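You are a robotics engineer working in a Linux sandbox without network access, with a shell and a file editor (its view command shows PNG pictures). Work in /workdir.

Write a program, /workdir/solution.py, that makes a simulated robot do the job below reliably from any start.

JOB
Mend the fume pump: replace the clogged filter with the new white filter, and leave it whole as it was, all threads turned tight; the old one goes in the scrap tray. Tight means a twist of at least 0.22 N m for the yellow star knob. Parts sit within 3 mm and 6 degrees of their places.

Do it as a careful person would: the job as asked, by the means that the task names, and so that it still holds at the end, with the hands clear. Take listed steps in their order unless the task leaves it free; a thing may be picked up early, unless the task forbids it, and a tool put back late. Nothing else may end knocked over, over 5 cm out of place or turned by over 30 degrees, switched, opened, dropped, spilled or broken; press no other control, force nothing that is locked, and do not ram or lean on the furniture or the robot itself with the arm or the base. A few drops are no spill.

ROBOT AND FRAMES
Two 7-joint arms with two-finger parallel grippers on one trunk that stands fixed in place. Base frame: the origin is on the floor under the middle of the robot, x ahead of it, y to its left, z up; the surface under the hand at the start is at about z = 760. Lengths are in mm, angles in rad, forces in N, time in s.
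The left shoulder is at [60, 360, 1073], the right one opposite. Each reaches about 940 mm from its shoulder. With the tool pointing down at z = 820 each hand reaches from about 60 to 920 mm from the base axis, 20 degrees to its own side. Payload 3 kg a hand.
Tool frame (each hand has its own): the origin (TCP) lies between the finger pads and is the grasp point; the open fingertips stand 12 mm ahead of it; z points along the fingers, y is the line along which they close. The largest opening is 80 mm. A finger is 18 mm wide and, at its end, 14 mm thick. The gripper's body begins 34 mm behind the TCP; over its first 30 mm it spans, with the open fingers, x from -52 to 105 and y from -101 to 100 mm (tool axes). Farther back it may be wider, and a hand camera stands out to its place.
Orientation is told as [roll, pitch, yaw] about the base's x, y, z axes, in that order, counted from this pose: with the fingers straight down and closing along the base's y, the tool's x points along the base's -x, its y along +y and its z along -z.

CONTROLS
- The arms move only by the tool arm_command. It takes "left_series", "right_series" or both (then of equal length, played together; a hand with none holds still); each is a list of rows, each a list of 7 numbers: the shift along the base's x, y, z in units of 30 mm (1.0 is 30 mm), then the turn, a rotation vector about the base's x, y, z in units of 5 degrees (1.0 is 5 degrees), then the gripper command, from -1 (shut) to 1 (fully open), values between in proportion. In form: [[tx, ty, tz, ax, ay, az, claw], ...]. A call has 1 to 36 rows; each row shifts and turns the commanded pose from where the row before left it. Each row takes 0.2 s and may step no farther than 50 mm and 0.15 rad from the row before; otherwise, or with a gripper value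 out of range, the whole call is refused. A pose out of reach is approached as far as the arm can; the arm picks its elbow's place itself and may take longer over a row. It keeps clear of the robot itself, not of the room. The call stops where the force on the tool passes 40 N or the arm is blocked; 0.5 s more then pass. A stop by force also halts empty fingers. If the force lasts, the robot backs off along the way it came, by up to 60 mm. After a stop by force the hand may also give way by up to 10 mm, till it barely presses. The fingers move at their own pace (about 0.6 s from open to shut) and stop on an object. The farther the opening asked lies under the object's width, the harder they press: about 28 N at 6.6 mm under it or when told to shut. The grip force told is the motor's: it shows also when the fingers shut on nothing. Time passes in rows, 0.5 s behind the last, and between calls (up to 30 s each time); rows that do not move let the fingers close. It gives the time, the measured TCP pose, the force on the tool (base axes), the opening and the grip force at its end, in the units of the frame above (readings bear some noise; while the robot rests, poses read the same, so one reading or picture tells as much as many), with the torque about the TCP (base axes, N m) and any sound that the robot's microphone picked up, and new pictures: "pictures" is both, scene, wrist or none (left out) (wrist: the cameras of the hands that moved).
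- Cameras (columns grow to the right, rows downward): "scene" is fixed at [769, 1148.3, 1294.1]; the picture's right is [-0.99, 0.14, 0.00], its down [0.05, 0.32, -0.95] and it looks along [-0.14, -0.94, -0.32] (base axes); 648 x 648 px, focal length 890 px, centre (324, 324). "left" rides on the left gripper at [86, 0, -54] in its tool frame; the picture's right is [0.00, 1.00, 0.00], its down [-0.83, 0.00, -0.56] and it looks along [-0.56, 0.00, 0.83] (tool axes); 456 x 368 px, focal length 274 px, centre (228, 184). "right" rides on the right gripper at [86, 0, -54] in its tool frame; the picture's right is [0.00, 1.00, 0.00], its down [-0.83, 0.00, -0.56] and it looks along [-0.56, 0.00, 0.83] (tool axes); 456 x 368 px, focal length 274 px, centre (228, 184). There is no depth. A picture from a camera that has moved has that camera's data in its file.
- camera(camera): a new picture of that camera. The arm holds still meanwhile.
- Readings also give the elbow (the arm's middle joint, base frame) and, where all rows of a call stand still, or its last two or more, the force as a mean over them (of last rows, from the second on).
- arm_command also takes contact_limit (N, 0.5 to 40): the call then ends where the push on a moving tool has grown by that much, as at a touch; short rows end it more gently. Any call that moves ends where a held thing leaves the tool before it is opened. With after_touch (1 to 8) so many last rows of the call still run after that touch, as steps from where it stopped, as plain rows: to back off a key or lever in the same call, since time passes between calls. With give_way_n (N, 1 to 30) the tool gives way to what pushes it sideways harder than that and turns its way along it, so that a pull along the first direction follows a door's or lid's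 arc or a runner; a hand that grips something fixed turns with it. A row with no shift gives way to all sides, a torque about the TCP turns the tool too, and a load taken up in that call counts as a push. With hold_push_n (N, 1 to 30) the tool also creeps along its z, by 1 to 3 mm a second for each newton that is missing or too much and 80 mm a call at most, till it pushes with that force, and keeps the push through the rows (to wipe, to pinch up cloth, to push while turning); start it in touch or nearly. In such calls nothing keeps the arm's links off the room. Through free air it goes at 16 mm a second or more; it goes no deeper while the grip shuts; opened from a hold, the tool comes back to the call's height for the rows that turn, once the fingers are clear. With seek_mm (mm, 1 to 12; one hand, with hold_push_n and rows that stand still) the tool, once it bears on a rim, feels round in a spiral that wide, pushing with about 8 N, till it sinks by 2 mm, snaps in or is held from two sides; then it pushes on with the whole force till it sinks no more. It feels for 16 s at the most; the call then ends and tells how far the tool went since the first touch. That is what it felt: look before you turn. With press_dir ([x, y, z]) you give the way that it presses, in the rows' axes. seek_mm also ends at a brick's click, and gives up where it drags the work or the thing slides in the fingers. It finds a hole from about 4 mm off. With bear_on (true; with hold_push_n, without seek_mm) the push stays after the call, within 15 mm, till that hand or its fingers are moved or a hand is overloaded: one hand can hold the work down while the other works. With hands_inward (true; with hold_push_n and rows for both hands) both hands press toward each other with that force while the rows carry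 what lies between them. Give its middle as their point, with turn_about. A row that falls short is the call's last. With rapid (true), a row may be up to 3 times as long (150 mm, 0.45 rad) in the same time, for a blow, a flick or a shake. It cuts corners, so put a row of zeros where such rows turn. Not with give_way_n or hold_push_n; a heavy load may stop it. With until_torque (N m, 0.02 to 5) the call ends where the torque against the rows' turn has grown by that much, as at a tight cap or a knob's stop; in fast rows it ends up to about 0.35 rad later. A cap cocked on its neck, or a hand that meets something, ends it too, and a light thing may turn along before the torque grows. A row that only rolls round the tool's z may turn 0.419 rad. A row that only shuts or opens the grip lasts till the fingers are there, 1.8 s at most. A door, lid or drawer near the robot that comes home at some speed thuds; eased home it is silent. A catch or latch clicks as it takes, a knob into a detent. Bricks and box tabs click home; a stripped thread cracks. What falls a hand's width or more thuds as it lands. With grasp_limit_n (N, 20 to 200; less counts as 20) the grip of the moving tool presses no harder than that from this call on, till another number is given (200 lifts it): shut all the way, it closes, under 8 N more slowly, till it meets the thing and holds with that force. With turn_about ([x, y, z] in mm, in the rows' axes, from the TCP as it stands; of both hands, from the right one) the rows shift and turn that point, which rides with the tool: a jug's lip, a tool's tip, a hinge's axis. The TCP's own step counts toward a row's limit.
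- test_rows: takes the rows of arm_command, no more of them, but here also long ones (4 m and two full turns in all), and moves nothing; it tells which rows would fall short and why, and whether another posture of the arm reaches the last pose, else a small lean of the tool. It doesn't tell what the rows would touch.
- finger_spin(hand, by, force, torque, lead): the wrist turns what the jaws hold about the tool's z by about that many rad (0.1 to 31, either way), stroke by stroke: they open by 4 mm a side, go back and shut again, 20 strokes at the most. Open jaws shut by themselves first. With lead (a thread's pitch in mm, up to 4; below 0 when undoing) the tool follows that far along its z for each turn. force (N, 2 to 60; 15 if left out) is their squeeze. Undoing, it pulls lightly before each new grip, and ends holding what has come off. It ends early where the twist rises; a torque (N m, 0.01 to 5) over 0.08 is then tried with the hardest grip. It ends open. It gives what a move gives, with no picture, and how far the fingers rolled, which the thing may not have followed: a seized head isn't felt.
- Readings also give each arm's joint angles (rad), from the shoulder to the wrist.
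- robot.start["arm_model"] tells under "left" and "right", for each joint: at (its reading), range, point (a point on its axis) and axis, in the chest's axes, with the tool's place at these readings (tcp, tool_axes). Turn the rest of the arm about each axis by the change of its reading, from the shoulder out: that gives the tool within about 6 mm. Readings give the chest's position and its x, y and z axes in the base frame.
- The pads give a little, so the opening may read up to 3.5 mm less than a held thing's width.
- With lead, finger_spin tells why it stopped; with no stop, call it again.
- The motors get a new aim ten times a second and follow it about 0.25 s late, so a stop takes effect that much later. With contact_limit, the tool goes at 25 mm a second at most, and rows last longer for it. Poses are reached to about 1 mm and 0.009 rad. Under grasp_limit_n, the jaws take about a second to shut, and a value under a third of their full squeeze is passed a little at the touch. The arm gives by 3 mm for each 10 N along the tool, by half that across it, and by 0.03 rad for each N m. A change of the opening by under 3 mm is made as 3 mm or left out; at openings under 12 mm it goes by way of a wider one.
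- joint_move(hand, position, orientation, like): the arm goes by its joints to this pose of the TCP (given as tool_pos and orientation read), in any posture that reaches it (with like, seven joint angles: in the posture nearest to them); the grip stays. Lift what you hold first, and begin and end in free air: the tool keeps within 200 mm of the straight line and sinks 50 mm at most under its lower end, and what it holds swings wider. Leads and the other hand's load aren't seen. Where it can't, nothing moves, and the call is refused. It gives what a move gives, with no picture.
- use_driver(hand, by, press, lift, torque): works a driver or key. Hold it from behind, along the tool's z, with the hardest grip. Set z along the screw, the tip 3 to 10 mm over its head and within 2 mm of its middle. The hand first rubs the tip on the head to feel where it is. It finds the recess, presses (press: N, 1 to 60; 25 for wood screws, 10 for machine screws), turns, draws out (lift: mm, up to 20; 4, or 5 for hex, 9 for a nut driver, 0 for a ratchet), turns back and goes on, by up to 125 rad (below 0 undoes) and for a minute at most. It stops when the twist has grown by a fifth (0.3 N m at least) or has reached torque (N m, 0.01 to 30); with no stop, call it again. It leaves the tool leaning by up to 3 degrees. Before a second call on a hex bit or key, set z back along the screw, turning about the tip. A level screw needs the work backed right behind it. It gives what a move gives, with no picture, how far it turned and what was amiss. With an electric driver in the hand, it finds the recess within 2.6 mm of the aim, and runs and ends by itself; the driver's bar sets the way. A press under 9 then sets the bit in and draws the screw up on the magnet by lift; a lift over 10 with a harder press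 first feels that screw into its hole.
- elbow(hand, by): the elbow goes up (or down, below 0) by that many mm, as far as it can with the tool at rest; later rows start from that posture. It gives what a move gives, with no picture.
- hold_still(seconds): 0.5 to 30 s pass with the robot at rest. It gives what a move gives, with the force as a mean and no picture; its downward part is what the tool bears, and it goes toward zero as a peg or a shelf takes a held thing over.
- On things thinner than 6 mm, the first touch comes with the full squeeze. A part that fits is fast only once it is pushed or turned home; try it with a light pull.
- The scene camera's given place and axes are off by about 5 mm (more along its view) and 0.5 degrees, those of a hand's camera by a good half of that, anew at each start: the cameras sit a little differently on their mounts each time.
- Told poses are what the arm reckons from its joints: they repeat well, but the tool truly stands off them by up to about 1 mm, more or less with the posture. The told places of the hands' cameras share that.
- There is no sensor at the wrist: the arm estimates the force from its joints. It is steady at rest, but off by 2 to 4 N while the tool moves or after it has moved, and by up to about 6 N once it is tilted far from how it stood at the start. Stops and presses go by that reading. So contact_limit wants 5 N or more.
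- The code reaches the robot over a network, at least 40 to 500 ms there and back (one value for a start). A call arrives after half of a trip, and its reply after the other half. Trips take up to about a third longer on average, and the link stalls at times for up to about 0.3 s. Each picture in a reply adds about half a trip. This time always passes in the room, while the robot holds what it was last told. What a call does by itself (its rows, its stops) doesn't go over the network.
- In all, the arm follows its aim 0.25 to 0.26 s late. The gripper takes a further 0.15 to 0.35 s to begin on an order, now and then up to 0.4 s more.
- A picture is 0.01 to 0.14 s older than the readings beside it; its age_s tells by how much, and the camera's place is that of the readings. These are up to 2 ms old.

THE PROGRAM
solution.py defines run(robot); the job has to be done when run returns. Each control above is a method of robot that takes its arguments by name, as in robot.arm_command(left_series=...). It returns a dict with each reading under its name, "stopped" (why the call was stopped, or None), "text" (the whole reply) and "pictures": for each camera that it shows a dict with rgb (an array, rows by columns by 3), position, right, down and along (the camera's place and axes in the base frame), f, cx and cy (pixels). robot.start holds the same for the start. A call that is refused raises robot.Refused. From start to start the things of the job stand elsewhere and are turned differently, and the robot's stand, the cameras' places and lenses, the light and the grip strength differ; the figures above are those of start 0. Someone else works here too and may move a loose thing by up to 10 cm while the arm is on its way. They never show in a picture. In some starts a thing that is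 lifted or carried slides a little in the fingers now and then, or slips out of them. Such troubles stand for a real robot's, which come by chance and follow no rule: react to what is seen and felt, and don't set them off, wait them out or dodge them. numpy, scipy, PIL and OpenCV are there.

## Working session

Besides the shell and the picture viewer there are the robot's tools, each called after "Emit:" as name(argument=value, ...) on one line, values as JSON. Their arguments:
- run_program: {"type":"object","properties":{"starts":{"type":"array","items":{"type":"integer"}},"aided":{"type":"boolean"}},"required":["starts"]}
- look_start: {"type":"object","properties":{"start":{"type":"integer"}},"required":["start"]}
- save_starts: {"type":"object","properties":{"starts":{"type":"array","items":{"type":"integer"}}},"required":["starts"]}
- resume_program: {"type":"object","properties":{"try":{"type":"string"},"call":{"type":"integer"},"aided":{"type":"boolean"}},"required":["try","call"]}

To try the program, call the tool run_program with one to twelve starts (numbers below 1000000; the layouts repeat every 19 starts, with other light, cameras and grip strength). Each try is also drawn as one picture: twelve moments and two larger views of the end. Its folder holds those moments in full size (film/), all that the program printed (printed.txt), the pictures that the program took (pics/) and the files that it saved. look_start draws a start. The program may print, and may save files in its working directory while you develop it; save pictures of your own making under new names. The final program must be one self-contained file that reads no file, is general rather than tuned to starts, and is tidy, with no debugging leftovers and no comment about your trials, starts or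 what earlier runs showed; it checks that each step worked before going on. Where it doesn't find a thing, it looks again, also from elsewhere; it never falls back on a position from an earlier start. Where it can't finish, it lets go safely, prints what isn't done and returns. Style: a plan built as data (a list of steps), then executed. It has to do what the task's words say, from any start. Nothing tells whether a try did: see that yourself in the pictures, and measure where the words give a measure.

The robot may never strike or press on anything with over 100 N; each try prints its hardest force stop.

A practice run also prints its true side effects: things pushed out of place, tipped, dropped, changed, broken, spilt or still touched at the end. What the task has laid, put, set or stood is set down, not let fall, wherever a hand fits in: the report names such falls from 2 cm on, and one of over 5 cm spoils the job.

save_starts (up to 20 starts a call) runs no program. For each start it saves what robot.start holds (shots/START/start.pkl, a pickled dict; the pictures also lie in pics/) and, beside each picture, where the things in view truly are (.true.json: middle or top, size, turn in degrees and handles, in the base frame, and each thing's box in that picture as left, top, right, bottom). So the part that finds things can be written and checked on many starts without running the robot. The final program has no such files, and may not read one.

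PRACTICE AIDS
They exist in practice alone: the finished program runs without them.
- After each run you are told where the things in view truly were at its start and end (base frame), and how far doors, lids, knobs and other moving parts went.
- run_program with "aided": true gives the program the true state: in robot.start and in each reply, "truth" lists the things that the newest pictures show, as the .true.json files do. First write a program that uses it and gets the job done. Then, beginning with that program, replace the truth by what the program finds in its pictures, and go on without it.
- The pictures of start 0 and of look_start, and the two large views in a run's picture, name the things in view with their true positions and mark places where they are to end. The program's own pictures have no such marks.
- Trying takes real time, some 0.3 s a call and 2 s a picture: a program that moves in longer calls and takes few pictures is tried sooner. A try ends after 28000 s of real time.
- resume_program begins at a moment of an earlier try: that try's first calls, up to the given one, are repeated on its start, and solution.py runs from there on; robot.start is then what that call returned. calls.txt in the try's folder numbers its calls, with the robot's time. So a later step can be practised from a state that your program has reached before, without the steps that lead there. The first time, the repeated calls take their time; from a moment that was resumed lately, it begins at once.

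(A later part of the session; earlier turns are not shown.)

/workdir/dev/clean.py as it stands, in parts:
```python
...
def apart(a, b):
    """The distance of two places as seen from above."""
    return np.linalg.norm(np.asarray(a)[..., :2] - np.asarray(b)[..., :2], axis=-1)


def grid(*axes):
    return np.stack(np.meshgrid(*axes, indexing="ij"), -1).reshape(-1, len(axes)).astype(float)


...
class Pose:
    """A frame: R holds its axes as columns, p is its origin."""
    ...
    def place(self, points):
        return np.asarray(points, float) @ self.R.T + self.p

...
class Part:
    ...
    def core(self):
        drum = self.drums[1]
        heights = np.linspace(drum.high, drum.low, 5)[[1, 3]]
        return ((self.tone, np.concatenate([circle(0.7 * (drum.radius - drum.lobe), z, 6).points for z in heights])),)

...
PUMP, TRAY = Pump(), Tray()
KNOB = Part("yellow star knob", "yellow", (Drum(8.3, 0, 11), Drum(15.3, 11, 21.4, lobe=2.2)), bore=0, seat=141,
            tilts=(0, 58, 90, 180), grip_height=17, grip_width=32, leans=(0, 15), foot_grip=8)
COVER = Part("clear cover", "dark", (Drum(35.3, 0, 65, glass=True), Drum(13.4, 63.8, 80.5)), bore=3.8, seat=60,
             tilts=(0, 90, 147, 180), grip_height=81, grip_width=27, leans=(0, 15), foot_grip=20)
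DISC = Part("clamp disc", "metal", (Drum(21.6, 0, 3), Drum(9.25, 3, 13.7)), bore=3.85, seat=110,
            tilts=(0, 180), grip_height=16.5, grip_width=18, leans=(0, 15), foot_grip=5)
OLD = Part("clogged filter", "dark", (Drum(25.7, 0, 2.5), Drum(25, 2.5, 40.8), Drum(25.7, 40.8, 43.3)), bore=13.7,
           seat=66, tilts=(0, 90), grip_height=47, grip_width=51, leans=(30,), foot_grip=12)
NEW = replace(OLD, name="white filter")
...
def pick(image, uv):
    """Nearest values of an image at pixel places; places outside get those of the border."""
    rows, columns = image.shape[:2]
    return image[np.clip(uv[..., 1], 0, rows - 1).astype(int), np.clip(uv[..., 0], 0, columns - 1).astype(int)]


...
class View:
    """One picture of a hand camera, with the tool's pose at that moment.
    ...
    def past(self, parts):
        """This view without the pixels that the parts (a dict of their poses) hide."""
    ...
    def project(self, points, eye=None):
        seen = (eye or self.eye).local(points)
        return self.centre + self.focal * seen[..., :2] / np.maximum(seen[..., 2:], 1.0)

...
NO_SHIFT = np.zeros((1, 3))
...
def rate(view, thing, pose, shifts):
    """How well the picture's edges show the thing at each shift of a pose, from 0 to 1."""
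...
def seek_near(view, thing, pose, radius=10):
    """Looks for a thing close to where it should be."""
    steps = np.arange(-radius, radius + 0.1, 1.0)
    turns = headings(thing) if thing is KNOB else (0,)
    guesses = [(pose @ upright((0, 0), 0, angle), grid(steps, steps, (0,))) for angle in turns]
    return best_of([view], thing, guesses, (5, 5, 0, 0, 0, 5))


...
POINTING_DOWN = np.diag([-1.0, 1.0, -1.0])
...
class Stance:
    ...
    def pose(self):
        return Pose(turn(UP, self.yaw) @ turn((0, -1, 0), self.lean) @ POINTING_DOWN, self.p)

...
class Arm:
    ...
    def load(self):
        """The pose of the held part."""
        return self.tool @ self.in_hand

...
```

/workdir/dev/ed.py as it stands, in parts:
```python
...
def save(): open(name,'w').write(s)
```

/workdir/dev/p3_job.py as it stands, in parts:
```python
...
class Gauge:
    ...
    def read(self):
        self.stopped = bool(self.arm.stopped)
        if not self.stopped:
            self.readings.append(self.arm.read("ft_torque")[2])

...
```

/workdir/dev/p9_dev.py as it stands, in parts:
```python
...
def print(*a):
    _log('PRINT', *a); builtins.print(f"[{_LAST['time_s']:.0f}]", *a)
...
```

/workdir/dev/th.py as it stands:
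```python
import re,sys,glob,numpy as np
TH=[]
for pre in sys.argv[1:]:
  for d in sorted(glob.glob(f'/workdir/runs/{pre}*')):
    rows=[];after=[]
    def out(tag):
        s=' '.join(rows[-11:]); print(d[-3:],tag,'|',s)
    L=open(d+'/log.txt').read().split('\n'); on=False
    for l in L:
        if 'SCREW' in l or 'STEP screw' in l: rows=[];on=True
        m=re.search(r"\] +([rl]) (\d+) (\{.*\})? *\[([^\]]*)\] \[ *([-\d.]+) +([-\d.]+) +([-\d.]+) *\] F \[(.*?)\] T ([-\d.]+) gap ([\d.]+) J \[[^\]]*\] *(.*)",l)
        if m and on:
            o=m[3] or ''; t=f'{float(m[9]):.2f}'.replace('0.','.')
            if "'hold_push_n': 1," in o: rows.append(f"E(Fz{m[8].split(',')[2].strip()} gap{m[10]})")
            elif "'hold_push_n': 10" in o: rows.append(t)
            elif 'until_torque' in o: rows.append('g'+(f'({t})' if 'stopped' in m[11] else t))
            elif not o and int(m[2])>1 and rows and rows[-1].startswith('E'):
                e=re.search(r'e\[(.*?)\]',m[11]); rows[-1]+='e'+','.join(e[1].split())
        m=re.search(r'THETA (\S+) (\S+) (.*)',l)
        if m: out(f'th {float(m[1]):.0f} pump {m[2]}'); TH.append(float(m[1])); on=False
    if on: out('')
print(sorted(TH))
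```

Emit:
run_program(starts=[386,387,388,390,391,392,393,394,395,396,397,503], aided=false)

```text
start 386: the program ran to its end; ended at 649 s after 260 calls; force stops 0; side effects: none; picture: runs/038_start386/film.png
truly, at the start (base frame, mm): white filter middle [729.0, -105.0, 782.0], turned 22.0 degrees; clamp disc middle [735.0, 20.0, 877.0], turned -90.0 degrees; clear cover middle [735.0, 20.0, 861.0], turned -90.0 degrees; yellow star knob middle [735.0, 20.0, 912.0], turned -90.0 degrees; clogged filter middle [735.0, 20.0, 848.0], turned -90.0 degrees; scrap tray top [765.0, 265.0, 762.0], turned -90.0 degrees; scrap tray middle [765.0, 265.0, 770.0], turned -90.0 degrees; fume pump middle [735.0, 57.0, 836.0], turned -90.0 degrees; cross screwdriver middle [875.0, 260.0, 772.0], turned -87.0 degrees; parts scale tare button middle [884.0, 405.0, 779.0], slid to -0.0 (shut 0.0, open 2.0)
truly, at the end (base frame, mm): white filter middle [736.0, 19.0, 848.0], turned 30.0 degrees; clamp disc middle [736.0, 18.0, 877.0], turned -83.0 degrees; clear cover middle [736.0, 19.0, 860.0], turned -91.0 degrees; yellow star knob middle [736.0, 19.0, 912.0], turned 22.0 degrees; clogged filter middle [763.0, 266.0, 784.0], turned -70.0 degrees; scrap tray top [765.0, 265.0, 762.0], turned -90.0 degrees
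truly, parts that move: parts scale tare button slides from 0 (shut) to 2 (open) mm: -0 at the start, -0 to -0 on the way, -0 at the end; cell tester button slides from 0 (shut) to 7 (open) mm: -0 at the start, -0 to -0 on the way, -0 at the end; reflow plate dial turns from 0 (shut) to 120 (open) degrees: 0 at the start, 0 to 0 on the way, 0 at the end
[649] The pump is mended.

start 387: the program ran to its end; ended at 579 s after 254 calls; force stops 0; side effects: none; picture: runs/038_start387/film.png
truly, at the start (base frame, mm): white filter middle [658.0, -251.0, 782.0], turned 43.0 degrees; clamp disc middle [635.0, 20.0, 877.0], turned -90.0 degrees; clear cover middle [635.0, 20.0, 861.0], turned -90.0 degrees; yellow star knob middle [635.0, 20.0, 912.0], turned -90.0 degrees; clogged filter middle [635.0, 20.0, 848.0], turned -90.0 degrees; scrap tray top [665.0, 265.0, 762.0], turned -90.0 degrees; marker pen middle [765.0, -300.0, 769.0], turned -94.0 degrees; hex key middle [765.0, -140.0, 762.0], turned -85.0 degrees; pasted lamp board middle [830.0, -280.0, 762.0], turned -98.0 degrees; scrap tray middle [665.0, 265.0, 770.0], turned -90.0 degrees; fume pump middle [635.0, 57.0, 836.0], turned -90.0 degrees; reflow plate dial middle [917.0, -278.0, 785.0], turned to 0.0 degrees (shut 0.0, open 120.0); cooling tray middle [850.0, -80.0, 768.0], turned -90.0 degrees; cell tester button middle [846.0, -456.0, 784.0], slid to -0.0 (shut 0.0, open 7.0); cell tester middle [866.0, -430.0, 776.0], turned -90.0 degrees
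truly, at the end (base frame, mm): white filter middle [636.0, 20.0, 848.0], turned 75.0 degrees; clamp disc middle [635.0, 19.0, 877.0], turned -86.0 degrees; clear cover middle [636.0, 19.0, 860.0], turned -93.0 degrees; yellow star knob middle [635.0, 19.0, 912.0], turned -41.0 degrees; clogged filter middle [664.0, 266.0, 784.0], turned -69.0 degrees; scrap tray top [665.0, 265.0, 762.0], turned -90.0 degrees
truly, parts that move: reflow plate dial turns from 0 (shut) to 120 (open) degrees: 0 at the start, 0 to 0 on the way, 0 at the end; cell tester button slides from 0 (shut) to 7 (open) mm: -0 at the start, -0 to -0 on the way, -0 at the end; parts scale tare button slides from 0 (shut) to 2 (open) mm: -0 at the start, -0 to -0 on the way, -0 at the end; cell tester contact slides from 0 (shut) to 7 (open) mm: -0 at the start, -0 to -0 on the way, -0 at the end
[579] The pump is mended.

start 388: the program ran to its end; ended at 605 s after 264 calls; force stops 0; side effects: none; picture: runs/038_start388/film.png
truly, at the start (base frame, mm): white filter middle [733.0, -190.0, 782.0], turned 110.0 degrees; clamp disc middle [685.0, 20.0, 877.0], turned -90.0 degrees; clear cover middle [685.0, 20.0, 861.0], turned -90.0 degrees; yellow star knob middle [685.0, 20.0, 912.0], turned -90.0 degrees; clogged filter middle [685.0, 20.0, 848.0], turned -90.0 degrees; scrap tray top [715.0, 265.0, 762.0], turned -90.0 degrees; scrap tray middle [715.0, 265.0, 770.0], turned -90.0 degrees; hex key middle [815.0, -140.0, 762.0], turned -85.0 degrees; marker pen middle [815.0, -300.0, 769.0], turned -94.0 degrees; fume pump middle [685.0, 57.0, 836.0], turned -90.0 degrees; sticky notes middle [1040.0, 340.0, 1125.0], turned -90.0 degrees; cross screwdriver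 middle [825.0, 260.0, 772.0], turned -87.0 degrees
truly, at the end (base frame, mm): white filter middle [686.0, 18.0, 848.0], turned 105.0 degrees; clamp disc middle [686.0, 18.0, 877.0], turned -82.0 degrees; clear cover middle [686.0, 18.0, 860.0], turned -91.0 degrees; yellow star knob middle [686.0, 18.0, 912.0], turned -38.0 degrees; clogged filter middle [714.0, 264.0, 784.0], turned -70.0 degrees; scrap tray top [715.0, 265.0, 762.0], turned -90.0 degrees
truly, parts that move: cell tester button slides from 0 (shut) to 7 (open) mm: -0 at the start, -0 to -0 on the way, -0 at the end; parts scale tare button slides from 0 (shut) to 2 (open) mm: -0 at the start, -0 to -0 on the way, -0 at the end; reflow plate dial turns from 0 (shut) to 120 (open) degrees: 0 at the start, 0 to 0 on the way, 0 at the end; cell tester contact slides from 0 (shut) to 7 (open) mm: -0 at the start, -0 to -0 on the way, -0 at the end
[605] The pump is mended.

start 390: the program ran to its end; ended at 546 s after 251 calls; force stops 0; side effects: none; picture: runs/038_start390/film.png
truly, at the start (base frame, mm): white filter middle [692.0, -257.0, 782.0], turned -141.0 degrees; clamp disc middle [785.0, -80.0, 877.0], turned -90.0 degrees; clear cover middle [785.0, -80.0, 861.0], turned -90.0 degrees; yellow star knob middle [785.0, -80.0, 912.0], turned -90.0 degrees; clogged filter middle [785.0, -80.0, 848.0], turned -90.0 degrees; scrap tray top [815.0, 165.0, 762.0], turned -90.0 degrees; scrap tray middle [815.0, 165.0, 770.0], turned -90.0 degrees; fume pump middle [785.0, -43.0, 836.0], turned -90.0 degrees
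truly, at the end (base frame, mm): white filter middle [785.0, -80.0, 848.0], turned -130.0 degrees; clamp disc middle [785.0, -81.0, 877.0], turned -45.0 degrees; clear cover middle [786.0, -80.0, 860.0], turned -90.0 degrees; clogged filter middle [813.0, 165.0, 784.0], turned -73.0 degrees; scrap tray top [815.0, 165.0, 762.0], turned -90.0 degrees
truly, parts that move: cell tester button slides from 0 (shut) to 7 (open) mm: -0 at the start, -0 to -0 on the way, -0 at the end; parts scale tare button slides from 0 (shut) to 2 (open) mm: -0 at the start, -0 to -0 on the way, -0 at the end; reflow plate dial turns from 0 (shut) to 120 (open) degrees: 0 at the start, 0 to 0 on the way, 0 at the end
[546] The pump is mended.

start 391: the program ran to its end; ended at 566 s after 264 calls; force stops 0; side effects: none; picture: runs/038_start391/film.png
truly, at the start (base frame, mm): white filter middle [641.0, -216.0, 782.0], turned -8.0 degrees; clamp disc middle [635.0, -80.0, 877.0], turned -90.0 degrees; clear cover middle [635.0, -80.0, 861.0], turned -90.0 degrees; yellow star knob middle [635.0, -80.0, 912.0], turned -90.0 degrees; clogged filter middle [635.0, -80.0, 848.0], turned -90.0 degrees; scrap tray top [665.0, 165.0, 762.0], turned -90.0 degrees; sticky notes middle [990.0, 240.0, 1125.0], turned -90.0 degrees; insulating tape middle [990.0, 379.0, 1148.0], turned -90.0 degrees; scrap tray middle [665.0, 165.0, 770.0], turned -90.0 degrees; parts scale tare button middle [784.0, 305.0, 779.0], slid to -0.0 (shut 0.0, open 2.0); cross screwdriver middle [775.0, 160.0, 772.0], turned -87.0 degrees; fume pump middle [635.0, -43.0, 836.0], turned -90.0 degrees; pliers middle [842.0, 170.0, 768.0], turned -96.0 degrees; notebook middle [1060.0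, 80.0, 1126.0], turned -90.0 degrees; hex key middle [765.0, -240.0, 762.0], turned -85.0 degrees
truly, at the end (base frame, mm): white filter middle [636.0, -82.0, 848.0], turned 3.0 degrees; clamp disc middle [635.0, -81.0, 877.0], turned -135.0 degrees; clear cover middle [635.0, -82.0, 860.0], turned -92.0 degrees; yellow star knob middle [635.0, -82.0, 912.0], turned 14.0 degrees; clogged filter middle [661.0, 165.0, 784.0], turned -70.0 degrees; scrap tray top [665.0, 165.0, 762.0], turned -90.0 degrees
truly, parts that move: parts scale tare button slides from 0 (shut) to 2 (open) mm: -0 at the start, -0 to -0 on the way, -0 at the end; cell tester button slides from 0 (shut) to 7 (open) mm: -0 at the start, -0 to -0 on the way, -0 at the end; reflow plate dial turns from 0 (shut) to 120 (open) degrees: 0 at the start, 0 to 0 on the way, 0 at the end; cell tester contact slides from 0 (shut) to 7 (open) mm: -0 at the start, -0 to -0 on the way, -0 at the end
[566] The pump is mended.

start 392: the program ran to its end; ended at 629 s after 287 calls; force stops 0; side effects: none; picture: runs/038_start392/film.png
truly, at the start (base frame, mm): white filter middle [774.0, -229.0, 782.0], turned 152.0 degrees; clamp disc middle [735.0, -80.0, 877.0], turned -90.0 degrees; clear cover middle [735.0, -80.0, 861.0], turned -90.0 degrees; yellow star knob middle [735.0, -80.0, 912.0], turned -90.0 degrees; clogged filter middle [735.0, -80.0, 848.0], turned -90.0 degrees; scrap tray top [765.0, 165.0, 762.0], turned -90.0 degrees
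truly, at the end (base frame, mm): white filter middle [734.0, -81.0, 848.0], turned 133.0 degrees; clear cover middle [735.0, -80.0, 860.0], turned -90.0 degrees; clogged filter middle [764.0, 163.0, 784.0], turned -70.0 degrees; scrap tray top [765.0, 165.0, 762.0], turned -90.0 degrees
truly, parts that move: cell tester button slides from 0 (shut) to 7 (open) mm: -0 at the start, -0 to -0 on the way, -0 at the end; parts scale tare button slides from 0 (shut) to 2 (open) mm: -0 at the start, -0 to -0 on the way, -0 at the end; reflow plate dial turns from 0 (shut) to 120 (open) degrees: 0 at the start, 0 to 0 on the way, 0 at the end; cell tester contact slides from 0 (shut) to 7 (open) mm: -0 at the start, -0 to -0 on the way, -0 at the end
[225] Trouble with the step 'set the clamp disc aside': the clamp disc has slipped out of the fingers.
[462] Trouble with the step 'screw the knob on tight': the fume pump does not stay in its place.
[629] The pump is mended.

start 393: the program ran to its end; ended at 543 s after 255 calls; force stops 0; side effects: none; picture: runs/038_start393/film.png
truly, at the start (base frame, mm): white filter middle [798.0, -163.0, 782.0], turned 11.0 degrees; clamp disc middle [735.0, 20.0, 877.0], turned -90.0 degrees; clear cover middle [735.0, 20.0, 861.0], turned -90.0 degrees; yellow star knob middle [735.0, 20.0, 912.0], turned -90.0 degrees; clogged filter middle [735.0, 20.0, 848.0], turned -90.0 degrees; scrap tray top [765.0, 265.0, 762.0], turned -90.0 degrees; fume pump middle [735.0, 57.0, 836.0], turned -90.0 degrees; scrap tray middle [765.0, 265.0, 770.0], turned -90.0 degrees
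truly, at the end (base frame, mm): white filter middle [736.0, 19.0, 848.0], turned 14.0 degrees; clamp disc middle [736.0, 19.0, 877.0], turned -85.0 degrees; clear cover middle [736.0, 19.0, 860.0], turned -91.0 degrees; yellow star knob middle [735.0, 19.0, 912.0], turned 21.0 degrees; clogged filter middle [763.0, 265.0, 784.0], turned -71.0 degrees; scrap tray top [766.0, 265.0, 762.0], turned -90.0 degrees
truly, parts that move: cell tester button slides from 0 (shut) to 7 (open) mm: -0 at the start, -0 to -0 on the way, -0 at the end; parts scale tare button slides from 0 (shut) to 2 (open) mm: -0 at the start, -0 to -0 on the way, -0 at the end; reflow plate dial turns from 0 (shut) to 120 (open) degrees: 0 at the start, 0 to 0 on the way, 0 at the end; cell tester contact slides from 0 (shut) to 7 (open) mm: -0 at the start, -0 to -0 on the way, -0 at the end
[543] The pump is mended.

start 394: the program ran to its end; ended at 725 s after 308 calls; force stops 0; side effects: none; picture: runs/038_start394/film.png
truly, at the start (base frame, mm): white filter middle [632.0, -142.0, 782.0], turned 171.0 degrees; clamp disc middle [685.0, -30.0, 877.0], turned -90.0 degrees; clear cover middle [685.0, -30.0, 861.0], turned -90.0 degrees; yellow star knob middle [685.0, -30.0, 912.0], turned -90.0 degrees; clogged filter middle [685.0, -30.0, 848.0], turned -90.0 degrees; scrap tray top [715.0, 215.0, 762.0], turned -90.0 degrees; scrap tray middle [715.0, 215.0, 770.0], turned -90.0 degrees; fume pump middle [685.0, 7.0, 836.0], turned -90.0 degrees; cross screwdriver middle [825.0, 210.0, 772.0], turned -87.0 degrees
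truly, at the end (base frame, mm): white filter middle [685.0, -32.0, 848.0], turned -176.0 degrees; clamp disc middle [684.0, -31.0, 877.0], turned -86.0 degrees; clear cover middle [685.0, -31.0, 860.0], turned -85.0 degrees; yellow star knob middle [685.0, -31.0, 912.0], turned 140.0 degrees; clogged filter middle [713.0, 215.0, 784.0], turned -70.0 degrees; scrap tray top [715.0, 215.0, 762.0], turned -90.0 degrees
truly, parts that move: cell tester button slides from 0 (shut) to 7 (open) mm: -0 at the start, -0 to -0 on the way, -0 at the end; parts scale tare button slides from 0 (shut) to 2 (open) mm: -0 at the start, -0 to -0 on the way, -0 at the end; reflow plate dial turns from 0 (shut) to 120 (open) degrees: 0 at the start, 0 to 0 on the way, 0 at the end; cell tester contact slides from 0 (shut) to 7 (open) mm: -0 at the start, -0 to -0 on the way, -0 at the end
[437] Trouble with the step 'screw the knob on tight': the yellow star knob has slipped out of the fingers.
[725] The pump is mended.

start 395: the program ran to its end; ended at 540 s after 257 calls; force stops 0; side effects: none; picture: runs/038_start395/film.png
truly, at the start (base frame, mm): white filter middle [694.0, -210.0, 782.0], turned 64.0 degrees; clamp disc middle [735.0, -80.0, 877.0], turned -90.0 degrees; clear cover middle [735.0, -80.0, 861.0], turned -90.0 degrees; yellow star knob middle [735.0, -80.0, 912.0], turned -90.0 degrees; clogged filter middle [735.0, -80.0, 848.0], turned -90.0 degrees; scrap tray top [765.0, 165.0, 762.0], turned -90.0 degrees; scrap tray middle [765.0, 165.0, 770.0], turned -90.0 degrees; fume pump middle [735.0, -43.0, 836.0], turned -90.0 degrees; cross screwdriver middle [875.0, 160.0, 772.0], turned -87.0 degrees; parts scale tare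 button middle [884.0, 305.0, 779.0], slid to -0.0 (shut 0.0, open 2.0); hex key middle [865.0, -240.0, 762.0], turned -85.0 degrees
truly, at the end (base frame, mm): white filter middle [736.0, -80.0, 848.0], turned 73.0 degrees; clamp disc middle [735.0, -80.0, 877.0], turned -110.0 degrees; clear cover middle [736.0, -80.0, 860.0], turned -90.0 degrees; yellow star knob middle [735.0, -80.0, 912.0], turned 14.0 degrees; clogged filter middle [763.0, 166.0, 784.0], turned -73.0 degrees; scrap tray top [765.0, 165.0, 762.0], turned -90.0 degrees
truly, parts that move: parts scale tare button slides from 0 (shut) to 2 (open) mm: -0 at the start, -0 to -0 on the way, -0 at the end; cell tester button slides from 0 (shut) to 7 (open) mm: -0 at the start, -0 to -0 on the way, -0 at the end; reflow plate dial turns from 0 (shut) to 120 (open) degrees: 0 at the start, 0 to 0 on the way, 0 at the end; cell tester contact slides from 0 (shut) to 7 (open) mm: -0 at the start, -0 to -0 on the way, -0 at the end
[540] The pump is mended.

start 396: the program ran to its end; ended at 672 s after 261 calls; force stops 0; side effects: none; picture: runs/038_start396/film.png
truly, at the start (base frame, mm): white filter middle [658.0, -195.0, 782.0], turned 65.0 degrees; clamp disc middle [635.0, -30.0, 877.0], turned -90.0 degrees; clear cover middle [635.0, -30.0, 861.0], turned -90.0 degrees; yellow star knob middle [635.0, -30.0, 912.0], turned -90.0 degrees; clogged filter middle [635.0, -30.0, 848.0], turned -90.0 degrees; scrap tray top [665.0, 215.0, 762.0], turned -90.0 degrees; scrap tray middle [665.0, 215.0, 770.0], turned -90.0 degrees; fume pump middle [635.0, 7.0, 836.0], turned -90.0 degrees
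truly, at the end (base frame, mm): white filter middle [636.0, -31.0, 848.0], turned 58.0 degrees; clamp disc middle [635.0, -31.0, 877.0], turned -84.0 degrees; clear cover middle [635.0, -30.0, 860.0], turned -86.0 degrees; yellow star knob middle [635.0, -31.0, 912.0], turned 13.0 degrees; clogged filter middle [664.0, 215.0, 784.0], turned -70.0 degrees; scrap tray top [666.0, 215.0, 762.0], turned -90.0 degrees
truly, parts that move: cell tester button slides from 0 (shut) to 7 (open) mm: -0 at the start, -0 to -0 on the way, -0 at the end; parts scale tare button slides from 0 (shut) to 2 (open) mm: -0 at the start, -0 to -0 on the way, -0 at the end; reflow plate dial turns from 0 (shut) to 120 (open) degrees: 0 at the start, 0 to 0 on the way, 0 at the end; cell tester contact slides from 0 (shut) to 7 (open) mm: -0 at the start, -0 to -0 on the way, -0 at the end
[672] The pump is mended.

start 397: the program ran to its end; ended at 561 s after 267 calls; force stops 0; side effects: none; picture: runs/038_start397/film.png
truly, at the start (base frame, mm): white filter middle [732.0, -111.0, 782.0], turned -152.0 degrees; clamp disc middle [685.0, 20.0, 877.0], turned -90.0 degrees; clear cover middle [685.0, 20.0, 861.0], turned -90.0 degrees; yellow star knob middle [685.0, 20.0, 912.0], turned -90.0 degrees; clogged filter middle [685.0, 20.0, 848.0], turned -90.0 degrees; scrap tray top [715.0, 265.0, 762.0], turned -90.0 degrees; scrap tray middle [715.0, 265.0, 770.0], turned -90.0 degrees
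truly, at the end (base frame, mm): white filter middle [685.0, 19.0, 848.0], turned -163.0 degrees; clamp disc middle [685.0, 19.0, 877.0], turned -34.0 degrees; clear cover middle [685.0, 19.0, 860.0], turned -102.0 degrees; yellow star knob middle [685.0, 19.0, 912.0], turned -38.0 degrees; clogged filter middle [714.0, 265.0, 784.0], turned -69.0 degrees; scrap tray top [715.0, 265.0, 762.0], turned -90.0 degrees
truly, parts that move: cell tester button slides from 0 (shut) to 7 (open) mm: -0 at the start, -0 to -0 on the way, -0 at the end; parts scale tare button slides from 0 (shut) to 2 (open) mm: -0 at the start, -0 to -0 on the way, -0 at the end; reflow plate dial turns from 0 (shut) to 120 (open) degrees: 0 at the start, 0 to 0 on the way, 0 at the end; cell tester contact slides from 0 (shut) to 7 (open) mm: -0 at the start, -0 to -0 on the way, -0 at the end
[353] Trouble with the step 'put the cover back': the clear cover has slipped out of the fingers.
[561] The pump is mended.

start 503: the program ran to its end; ended at 818 s after 325 calls; force stops 0; side effects: none; picture: runs/038_start503/film.png
truly, at the start (base frame, mm): white filter middle [784.0, -102.0, 782.0], turned -153.0 degrees; clamp disc middle [785.0, 20.0, 877.0], turned -90.0 degrees; clear cover middle [785.0, 20.0, 861.0], turned -90.0 degrees; yellow star knob middle [785.0, 20.0, 912.0], turned -90.0 degrees; clogged filter middle [785.0, 20.0, 848.0], turned -90.0 degrees; scrap tray top [815.0, 265.0, 762.0], turned -90.0 degrees
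truly, at the end (base frame, mm): white filter middle [783.0, 14.0, 848.0], turned 173.0 degrees; clamp disc middle [783.0, 15.0, 877.0], turned -86.0 degrees; clear cover middle [783.0, 14.0, 860.0], turned -96.0 degrees; yellow star knob middle [783.0, 14.0, 912.0], turned -87.0 degrees; clogged filter middle [814.0, 266.0, 784.0], turned -72.0 degrees; scrap tray top [815.0, 265.0, 762.0], turned -90.0 degrees
truly, parts that move: cell tester button slides from 0 (shut) to 7 (open) mm: -0 at the start, -0 to -0 on the way, -0 at the end; parts scale tare button slides from 0 (shut) to 2 (open) mm: -0 at the start, -0 to -0 on the way, -0 at the end; reflow plate dial turns from 0 (shut) to 120 (open) degrees: 0 at the start, 0 to 0 on the way, 0 at the end; cell tester contact slides from 0 (shut) to 7 (open) mm: -0 at the start, -0 to -0 on the way, -0 at the end
[818] The pump is mended.
```

```bash
cd /workdir/dev; python3 th.py 038 | cut -c1-170
```

```text
386  | g.26 .35 .41 .44 .53 .53 .57 .54 .81 .74 E(Fz1.8 gap30.7)e-2.,-1.6,-0.1e-0.5,0.2,0.
387  | E(Fz0.7 gap30.6)e-0.4,-0.3,-0.2 g.15 g.25 .30 .58 .39 .56 .51 .76 .91 E(Fz2.9 gap30.6)e-0.4,-0.4,-0.5e-0.7,-0.8,-0.2
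388  | .09 g.06 E(Fz1.4 gap30.5)e-1.4,-0.5,-2.1 g.07 g.23 .15 .42 .57 .59 .66 E(Fz0.8 gap31.0)e-1.2,-1.,-1.8e-1.4,0.9,0.6
390  | -.11 g.03 g-.12 E(Fz0.9 gap30.6)e-0.,-0.4,-0.5 g.08 g.03 g.44 .59 .81 .81 E(Fz0.3 gap30.8)e-0.4,-0.,0.1e-0.7,-0.4,0.3
391  | .23 g.40 .67 .51 .61 .58 .51 .83 .63 .93 E(Fz1.5 gap30.7)e0.1,-0.7,-0.4e-1.2,-0.8,0.9
392  | g-.06 g-.01 E(Fz1.2 gap30.6)e-0.3,0.1,0.3 g.19 .10 g.26 .43 .59 .66 .70 E(Fz0.0 gap30.6)e-0.8,-0.2,0.1e0.4,-0.,-0.7
393  | .01 g.17 E(Fz1.2 gap30.6)e-2.6,-1.,-1.9 g-.05 g.23 .38 .50 .65 .53 .56 E(Fz-0.6 gap31.2)e-1.1,-1.1,-2.4e-0.5,-1.2,-0.5
394  | .30 .32 .28 .41 .53 .52 .52 .75 .70 .62 E(Fz2.6 gap31.1)e0.,0.8,-0.1e0.2,-0.1,-0.2
395  | .35 .40 .40 .26 .28 .49 .56 .69 .55 .62 E(Fz0.2 gap30.7)e-0.6,0.2,-0.2e-0.4,-0.5,1.7
396  | g.05 E(Fz2.2 gap30.6)e-0.,-0.5,-0.1 g(-.07) .10 g.13 g.31 .64 .48 .75 .56 E(Fz0.1 gap31.2)e0.2,0.,0.6e-0.4,-0.7,-0.5
397  | .30 .09 .35 .39 .43 .30 .42 .70 .52 .85 E(Fz0.8 gap30.8)e0.2,-0.1,0.3e-0.1,-1.,0.7
503  | .21 .21 g.09 E(Fz0.8 gap30.9)e-0.5,-0.3,-0.9 g.17 g.36 .60 .66 .60 .78 E(Fz-0.2 gap30.9)e0.1,-0.1,-0.7e-0.6,1.1,0.5
[]
```

```bash
cd /workdir; sed -n '/STEP screw/,/PRINT Trouble/p' runs/038_start392/log.txt | grep -v "   r [0-9]" | cut -c1-150 | head -40; python3 - <<'E'
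import glob,pickle,cv2,numpy as np
ims=[]
for s in(390,392):
    P=pickle.load(open(f'/workdir/runs/038_start{s}/pics.pkl','rb'))
    im=lambda p:cv2.imdecode(np.frombuffer(p['picture']['rgb'],np.uint8),1)[:,:,::-1]
    ims.append(im(P[-1]))
import re
L=open('/workdir/runs/038_start392/log.txt').read().split('STEP screw')[1].split('PRINT Trouble')[0]
idx=[int(x) for x in re.findall(r'pic (\d+)',L)]; print(idx)
ims+= [im(P[i]) for i in idx[1:5]]
cv2.imwrite('/workdir/dev/m.png',np.vstack([np.hstack(ims[:3]),np.hstack(ims[3:6])]))
E
```

```text
[430.7 #177] STEP screw the knob on tight
[435.3 #179]   pic 40 right [689.4, -335.0, 821.8] gap 51.9
[435.3 #179] seek_near yellow star knob [ 689.7 -335.5  770.7] head 3 tilt 0.0 r=0.83 (0.5s) 
[444.6 #184]   pic 41 right [750.9, -63.5, 949.8] gap 30.8
[444.6 #184] seek_held yellow star knob [750.9 -63.7 943.9] head 24 tilt 0.1 r=0.83 (0.8s) 
[444.6 #184] seek_near fume pump [735.3 -71.2 835.5] head 0 tilt 0.0 r=0.22 (0.1s) 
[448.2 #186]   pic 42 right [657.1, -112.6, 1090.1] gap 30.8
[448.2 #186] seek_wide fume pump [735.3 -80.  835.5] head 1 tilt 0.0 r=0.78 (0.5s) 
[451.5 #188]   pic 43 right [751.4, -63.6, 949.3] gap 30.8
[451.5 #188] seek_held yellow star knob [751.5 -63.9 943.5] head 25 tilt 0.2 r=0.83 (0.8s) 
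[451.5 #188] seek_near fume pump [735.1 -71.2 835.5] head 0 tilt 0.0 r=0.23 (0.1s) 
[454.9 #190]   pic 44 right [656.3, -112.4, 1090.0] gap 30.8
[454.9 #190] seek_wide fume pump [735.3 -79.7 835.5] head 1 tilt 0.0 r=0.78 (0.4s) 
[458.0 #192]   pic 45 right [750.9, -63.5, 949.3] gap 30.8
[458.0 #192] seek_held yellow star knob [750.8 -64.  943.5] head 25 tilt 0.2 r=0.83 (0.8s) 
[458.0 #192] seek_near fume pump [735.2 -71.2 835.5] head 0 tilt 0.0 r=0.23 (0.1s) 
[461.5 #194]   pic 46 right [656.8, -112.6, 1090.1] gap 30.8
[461.5 #194] seek_wide fume pump [735.4 -80.3 835.5] head 1 tilt 0.0 r=0.78 (0.4s) 
[461.5 #194] PRINT Trouble with the step 'screw the knob on tight': the fume pump does not stay in its place.
[461.5 #194] STEP screw the knob on tight
[466.3 #196]   pic 47 right [690.6, -335.4, 824.0] gap 30.8
[466.3 #196] seek_held yellow star knob [ 690.7 -335.7  818.1] head 4 tilt 0.2 r=0.84 (0.7s) 
[473.4 #201]   pic 48 right [689.6, -335.4, 821.1] gap 47.7
[473.4 #201] seek_near yellow star knob [ 690.7 -335.4  770.7] head 3 tilt 0.0 r=0.86 (0.5s) 
[476.1 #203]   pic 49 right [690.5, -335.2, 822.2] gap 51.7
[476.1 #203] seek_near yellow star knob [ 690.5 -335.3  770.7] head 3 tilt 0.0 r=0.86 (0.4s) 
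[485.6 #208]   pic 50 right [751.6, -63.6, 949.0] gap 30.8
[485.6 #208] seek_held yellow star knob [751.4 -64.  943.4] head 23 tilt 0.4 r=0.81 (0.8s) 
[485.6 #208] seek_near fume pump [735.4 -80.5 835.5] head 0 tilt 0.0 r=0.74 (0.0s) 
[492.6 #210]   pic 51 right [735.3, -79.2, 949.5] gap 30.8
[492.6 #210] seek_held yellow star knob [735.2 -79.3 943.9] head -168 tilt 0.3 r=0.86 (0.7s) 
[624.2 #286]   pic 52 right [734.4, -80.6, 963.4] gap 47.5
[624.2 #286] seek_near fume pump [734.7 -80.6 835.5] head -0 tilt 0.0 r=0.77 (0.1s) 
[624.2 #286] seek_near yellow star knob [735.3 -81.1 911.7] head 135 tilt 0.0 r=0.71 (0.4s) 
[629.2 #287] PRINT The pump is mended.
[40, 41, 42, 43, 44, 45, 46]
```

View /workdir/dev/m.png

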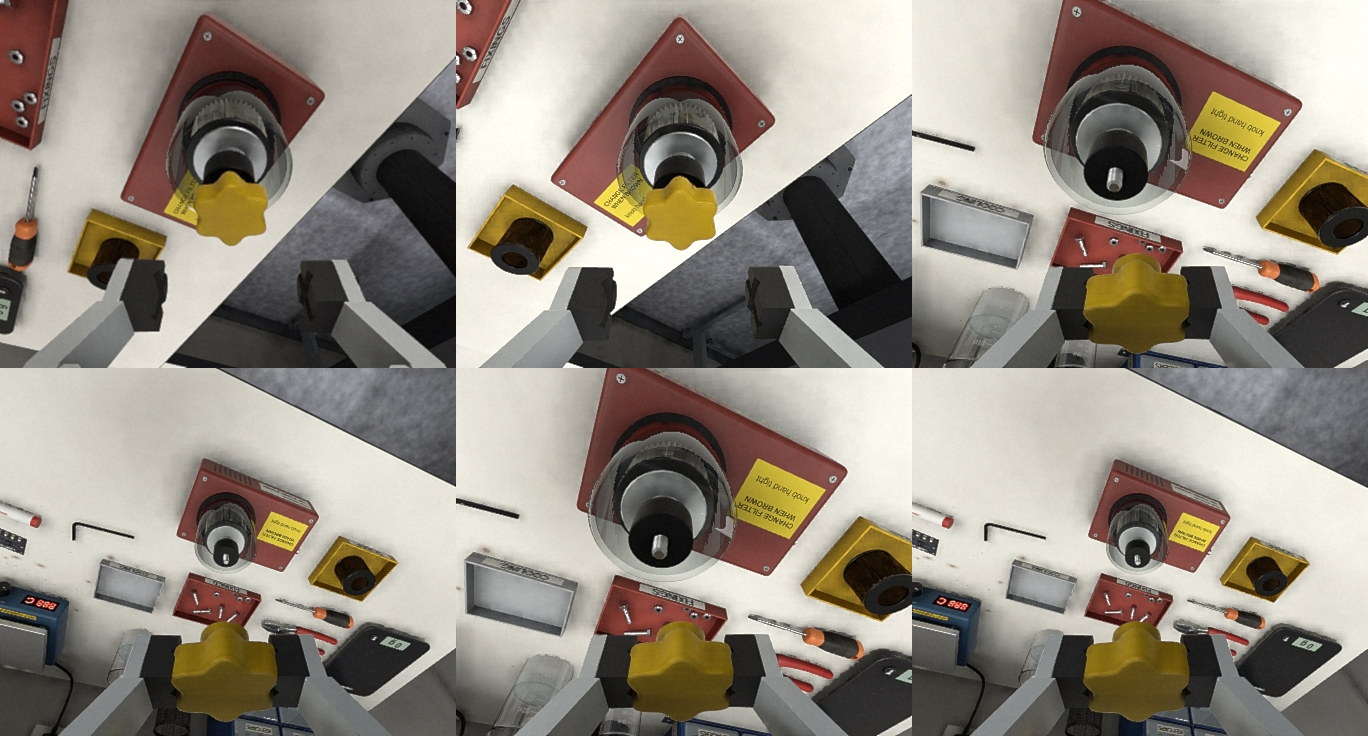

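```bash
cd /workdir/dev; cat > t37.py <<'E'
import pickle,cv2,numpy as np,sys
exec(open('clean.py').read())
TH={t.name:t for t in(PUMP,TRAY,KNOB,COVER,DISC,OLD,NEW)}
def mk(p):
    pic=dict(p['picture']); pic['rgb']=cv2.imdecode(np.frombuffer(pic['rgb'],np.uint8),1)
    tool=Pose(Rotation.from_euler('xyz',p['orientation']).as_matrix()@POINTING_DOWN,np.array(p['tool_pos']))
    wh={TH[k]:Pose(*v) for k,v in p['where'].items()}
    return View(pic,tool,p['finger_gap'],p['mount']),wh
if __name__=='__main__':
  P=pickle.load(open('/workdir/runs/038_start392/pics.pkl','rb'))
  for i in(41,43,50):
    v,wh=mk(P[i]); v=v.past({k:x for k,x in wh.items() if isinstance(k,Part)}); pose=wh[PUMP]
    for c,pts in PUMP.core:
        uv=v.project(pose.place(pts)); print(i,c,pick(v.clear,uv),pick(v.colours[c],uv).astype(int),np.round(pick(v.tones['yellow'],uv),2) if c=='yellow' else '')
    print(rate(v,PUMP,pose,NO_SHIFT),seek_near(v,PUMP,pose)[1])
E
python3 t37.py
```

```text
41 yellow [1 1 1 1 1 1 1 1 1] [1 1 1 1 1 1 1 1 1] [0.9  0.9  0.91 0.9  0.91 0.89 0.9  0.82 0.9 ]
41 red [1 1 1 1 1 1 1 1 1 0] [0 1 1 0 1 1 1 1 0 0] 
[0.55907777] 0.22123607596574427
43 yellow [1 1 1 1 1 1 1 1 1] [1 1 1 1 1 1 1 1 1] [0.91 0.92 0.91 0.9  0.91 0.88 0.9  0.86 0.87]
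43 red [1 1 1 1 1 1 1 1 1 0] [0 1 1 0 1 1 1 1 0 0] 
[0.55565181] 0.2254825416523007
50 yellow [1 1 1 1 1 1 1 1 1] [1 1 1 1 1 1 1 1 1] [0.9  0.88 0.91 0.9  0.9  0.88 0.91 0.83 0.88]
50 red [1 1 1 1 1 1 1 1 1 0] [0 1 1 0 1 1 1 1 0 0] 
[0.54330649] 0.7443443497651077
```

```bash
cd /workdir/dev; cat > t38.py <<'E'
from t37 import *
import glob
from multiprocessing import Pool
top=PUMP.top
SETS={'old':PUMP.core[1][1],
 'new':np.r_[grid((20,38),(70,85,100),(top,)),grid((-42,42),(-34,34),(top,)),grid((-26,0,26),(-48,117),(top,)),grid((-43,),(65,88),(top,))],
 'far':np.r_[grid((20,38),(65,80,95,118),(top,)),grid((-43,43),(-34,),(top,)),grid((-28,28),(-48,),(top,)),grid((-43,),(65,88),(top,)),grid((-25,0),(118,),(top,))]}
def one(f):
    out=[]
    for i,p in enumerate(pickle.load(open(f,'rb'))):
        if 'fume pump' not in p['where'] or not np.any(p['mount']): continue
        v,wh=mk(p); v=v.past({k:x for k,x in wh.items() if isinstance(k,Part)}); pose=wh[PUMP]
        if apart(v.eye.p,pose.p)>200 or rate(v,PUMP,pose,NO_SHIFT)[0]<0.35: continue
        row=[]
        for c,pts in [('red',s) for s in SETS.values()]+[PUMP.core[0]]:
            uv=v.project(pose.place(pts)); sh=pick(v.clear,uv)>0
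            row.append((pick(v.colours[c],uv)&sh).sum()/max(sh.sum(),2))
        out.append(row+[int(f.split('start')[1].split('/')[0]),i,p['tool_pos'][2]])
    return out
if __name__=='__main__':
    F=[f for r in('025','026','027','029','030','038') for f in glob.glob(f'/workdir/runs/{r}*/pics.pkl')]
    with Pool(4) as pool: A=np.array(sum(pool.map(one,F),[]))
    np.set_printoptions(precision=2,suppress=True,linewidth=200); np.save('t38.npy',A); print(len(A))
    for j,n in enumerate([*SETS,'yellow']): print(n,'fail',(A[:,j]<=.75).sum(),'<=.6',(A[:,j]<=.6).sum(),'near',(A[:,j]<=.82).sum(),np.sort(A[:,j])[:12])
    print(A[np.argsort(A[:,3])[:8]]); print(A[np.argsort(A[:,2])[:8]])
E
time OMP_NUM_THREADS=1 python3 t38.py
```

```text
1127
old fail 57 <=.6 5 near 160 [0.25 0.33 0.5  0.5  0.57 0.67 0.67 0.67 0.67 0.67 0.67 0.67]
new fail 252 <=.6 1 near 627 [0.53 0.65 0.65 0.65 0.65 0.65 0.65 0.65 0.65 0.65 0.65 0.65]
far fail 977 <=.6 39 near 994 [0.5  0.56 0.56 0.56 0.56 0.56 0.56 0.56 0.56 0.56 0.56 0.56]
yellow fail 31 <=.6 29 near 31 [0.  0.  0.  0.  0.  0.  0.  0.  0.5 0.5 0.5 0.5]
[[   0.86    0.85    0.9     0.    503.     38.    951.2 ]
 [   0.5     1.      1.      0.    731.     29.   1030.  ]
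 [   0.5     1.      1.      0.    465.     29.   1029.9 ]
 [   0.33    0.67    0.75    0.    446.     24.    852.3 ]
 [   1.      1.      1.      0.    389.     17.   1029.2 ]
 [   0.25    0.67    0.75    0.    348.     26.    851.8 ]
 [   0.8     0.91    0.89    0.    484.     43.    932.2 ]
 [   1.      1.      1.      0.    484.     14.   1030.5 ]]
[[   0.75    0.73    0.5     1.    446.     34.   1015.1 ]
 [   0.78    0.76    0.56    1.    393.     37.    950.2 ]
 [   0.78    0.76    0.56    1.    373.     34.   1013.6 ]
 [   0.78    0.76    0.56    1.    373.     10.    946.1 ]
 [   0.78    0.65    0.56    1.    363.     35.    945.4 ]
 [   0.78    0.71    0.56    1.    372.     34.   1013.6 ]
 [   0.78    0.71    0.56    1.    363.     10.    946.2 ]
 [   0.78    0.76    0.56    1.    373.     35.    945.1 ]]
real	1m12.652s
user	2m9.052s
sys	0m3.965s
```

```bash
cd /workdir/dev; cat > t39.py <<'E'
from t37 import *
import glob
from multiprocessing import Pool
XS=np.arange(-48,48.1,6); YS=np.arange(-54,120.1,6); G=grid(XS,YS,(PUMP.top,))
def one(f):
    out=[]
    for i,p in enumerate(pickle.load(open(f,'rb'))):
        if 'fume pump' not in p['where'] or not np.any(p['mount']): continue
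        v,wh=mk(p); v=v.past({k:x for k,x in wh.items() if isinstance(k,Part)}); pose=wh[PUMP]
        if apart(v.eye.p,pose.p)>200 or rate(v,PUMP,pose,NO_SHIFT)[0]<0.35: continue
        uv=v.project(pose.place(G)); out.append([pick(v.clear,uv)>0,pick(v.colours['red'],uv)])
    return out
if __name__=='__main__':
    F=[f for r in('025','026','027','029','030','038') for f in glob.glob(f'/workdir/runs/{r}*/pics.pkl')]
    with Pool(4) as pool: A=np.array(sum(pool.map(one,F),[]))
    np.save('t39.npy',A)
    bad=(A[:,0]&~A[:,1]).sum(0)/np.maximum(A[:,0].sum(0),1)
    print('     '+''.join(f'{x:4.0f}' for x in XS))
    for y,row in zip(YS,bad.reshape(len(XS),len(YS)).T): print(f'{y:4.0f} '+''.join(f'{100*b:4.0f}' for b in row))
E
OMP_NUM_THREADS=1 python3 t39.py
```

```text
      -48 -42 -36 -30 -24 -18 -12  -6   0   6  12  18  24  30  36  42  48
 -54   43  37  36  35  34  34  33  34  33  33  33  33  35  36  38  42  95
 -48    2  60   1   1   2   4   5   5   4   0   0   1   4   4   4  45  33
 -42    0  19   0   0   0   0   1   4   6   7   5   7   8   8   8  16  34
 -36    0   0   0   0   0   1  68  93  92  92  79  16  11   9   9   8  39
 -30    0   0   0   1  21  88  71  79  91  93  94  92  77  20  20  20  46
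 -24    1   2   2  18  87  69  79  96  98  98  80  91  85  76  16  23  53
 -18    2   3   3  96  68  77  99  97  97  99 100  82  73  81  26  15  53
 -12    2   2  44  77  79  99  96  96  96  99  99 100  93  63  73   7  44
  -6    1   0  96  71  99  98  96  96  97  99  99  99  99  65  93   8  41
   0    0   0  96  74 100  97  96  96  98  99  99  99  99  73  98   9  40
   6    0   0  96  75 100  97  97  98  99  99  99  99  99  72  99   9  41
  12    0   1  75  74  98  99  99  99  99  99 100  99  85  75  77  13  38
  18    0   2   2  87  88  99  99  99  99  99  99  83  72  92  59  29  47
  24    3   1   1  63  78  93  95  99  99  95  73  78  84  74  15  28  53
  30    6   6   6   6  69  88  93  85  81  80  79  90  76   3   3  11  52
  36    5   6   5   6   6   9  87  94  90  96  89  40   9   1   3   6  38
  42    2   3   2   2   2   0  10  22  25  20  21  19  17  14  12  11  35
  48    2   1   1   4   3   3   3  16  28  30  20  12   9   6  10   9  37
  54    2   1   1 100 100 100 100 100 100 100  25  17  13   8   6   5  34
  60    2   1   1 100 100 100 100 100 100 100  21  19  14   8   6   4  28
  66    1   0   1 100 100 100 100 100 100 100  13  15  15   9   5   2  30
  72    2   0   1 100 100 100 100 100 100 100   7   8   7   9   5   1  30
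  78    1   0   1 100 100 100 100 100 100 100   6   4   4   3   3   1  29
  84    1   0   1 100 100 100 100 100 100 100   4   4   4   2   3   1  30
  90    1   0   1 100 100 100 100 100 100 100   3   4   4   4   4   3  31
  96    1   0   1 100 100 100 100 100 100 100   2   3   4   6   5   6  33
 102    2  42   1 100 100 100 100 100 100 100   2   2   4   6   8  40  34
 108    3  71   0   1   1   1   1   1   1   2   2   2   5   5   8  42  53
 114  100  99  95  95  95  94  94  94  94  95  95  95  99 100 100 100 100
 120   99  99  96  95  95  95  95  95  95  95  96  96  97 100 100 100 100
```

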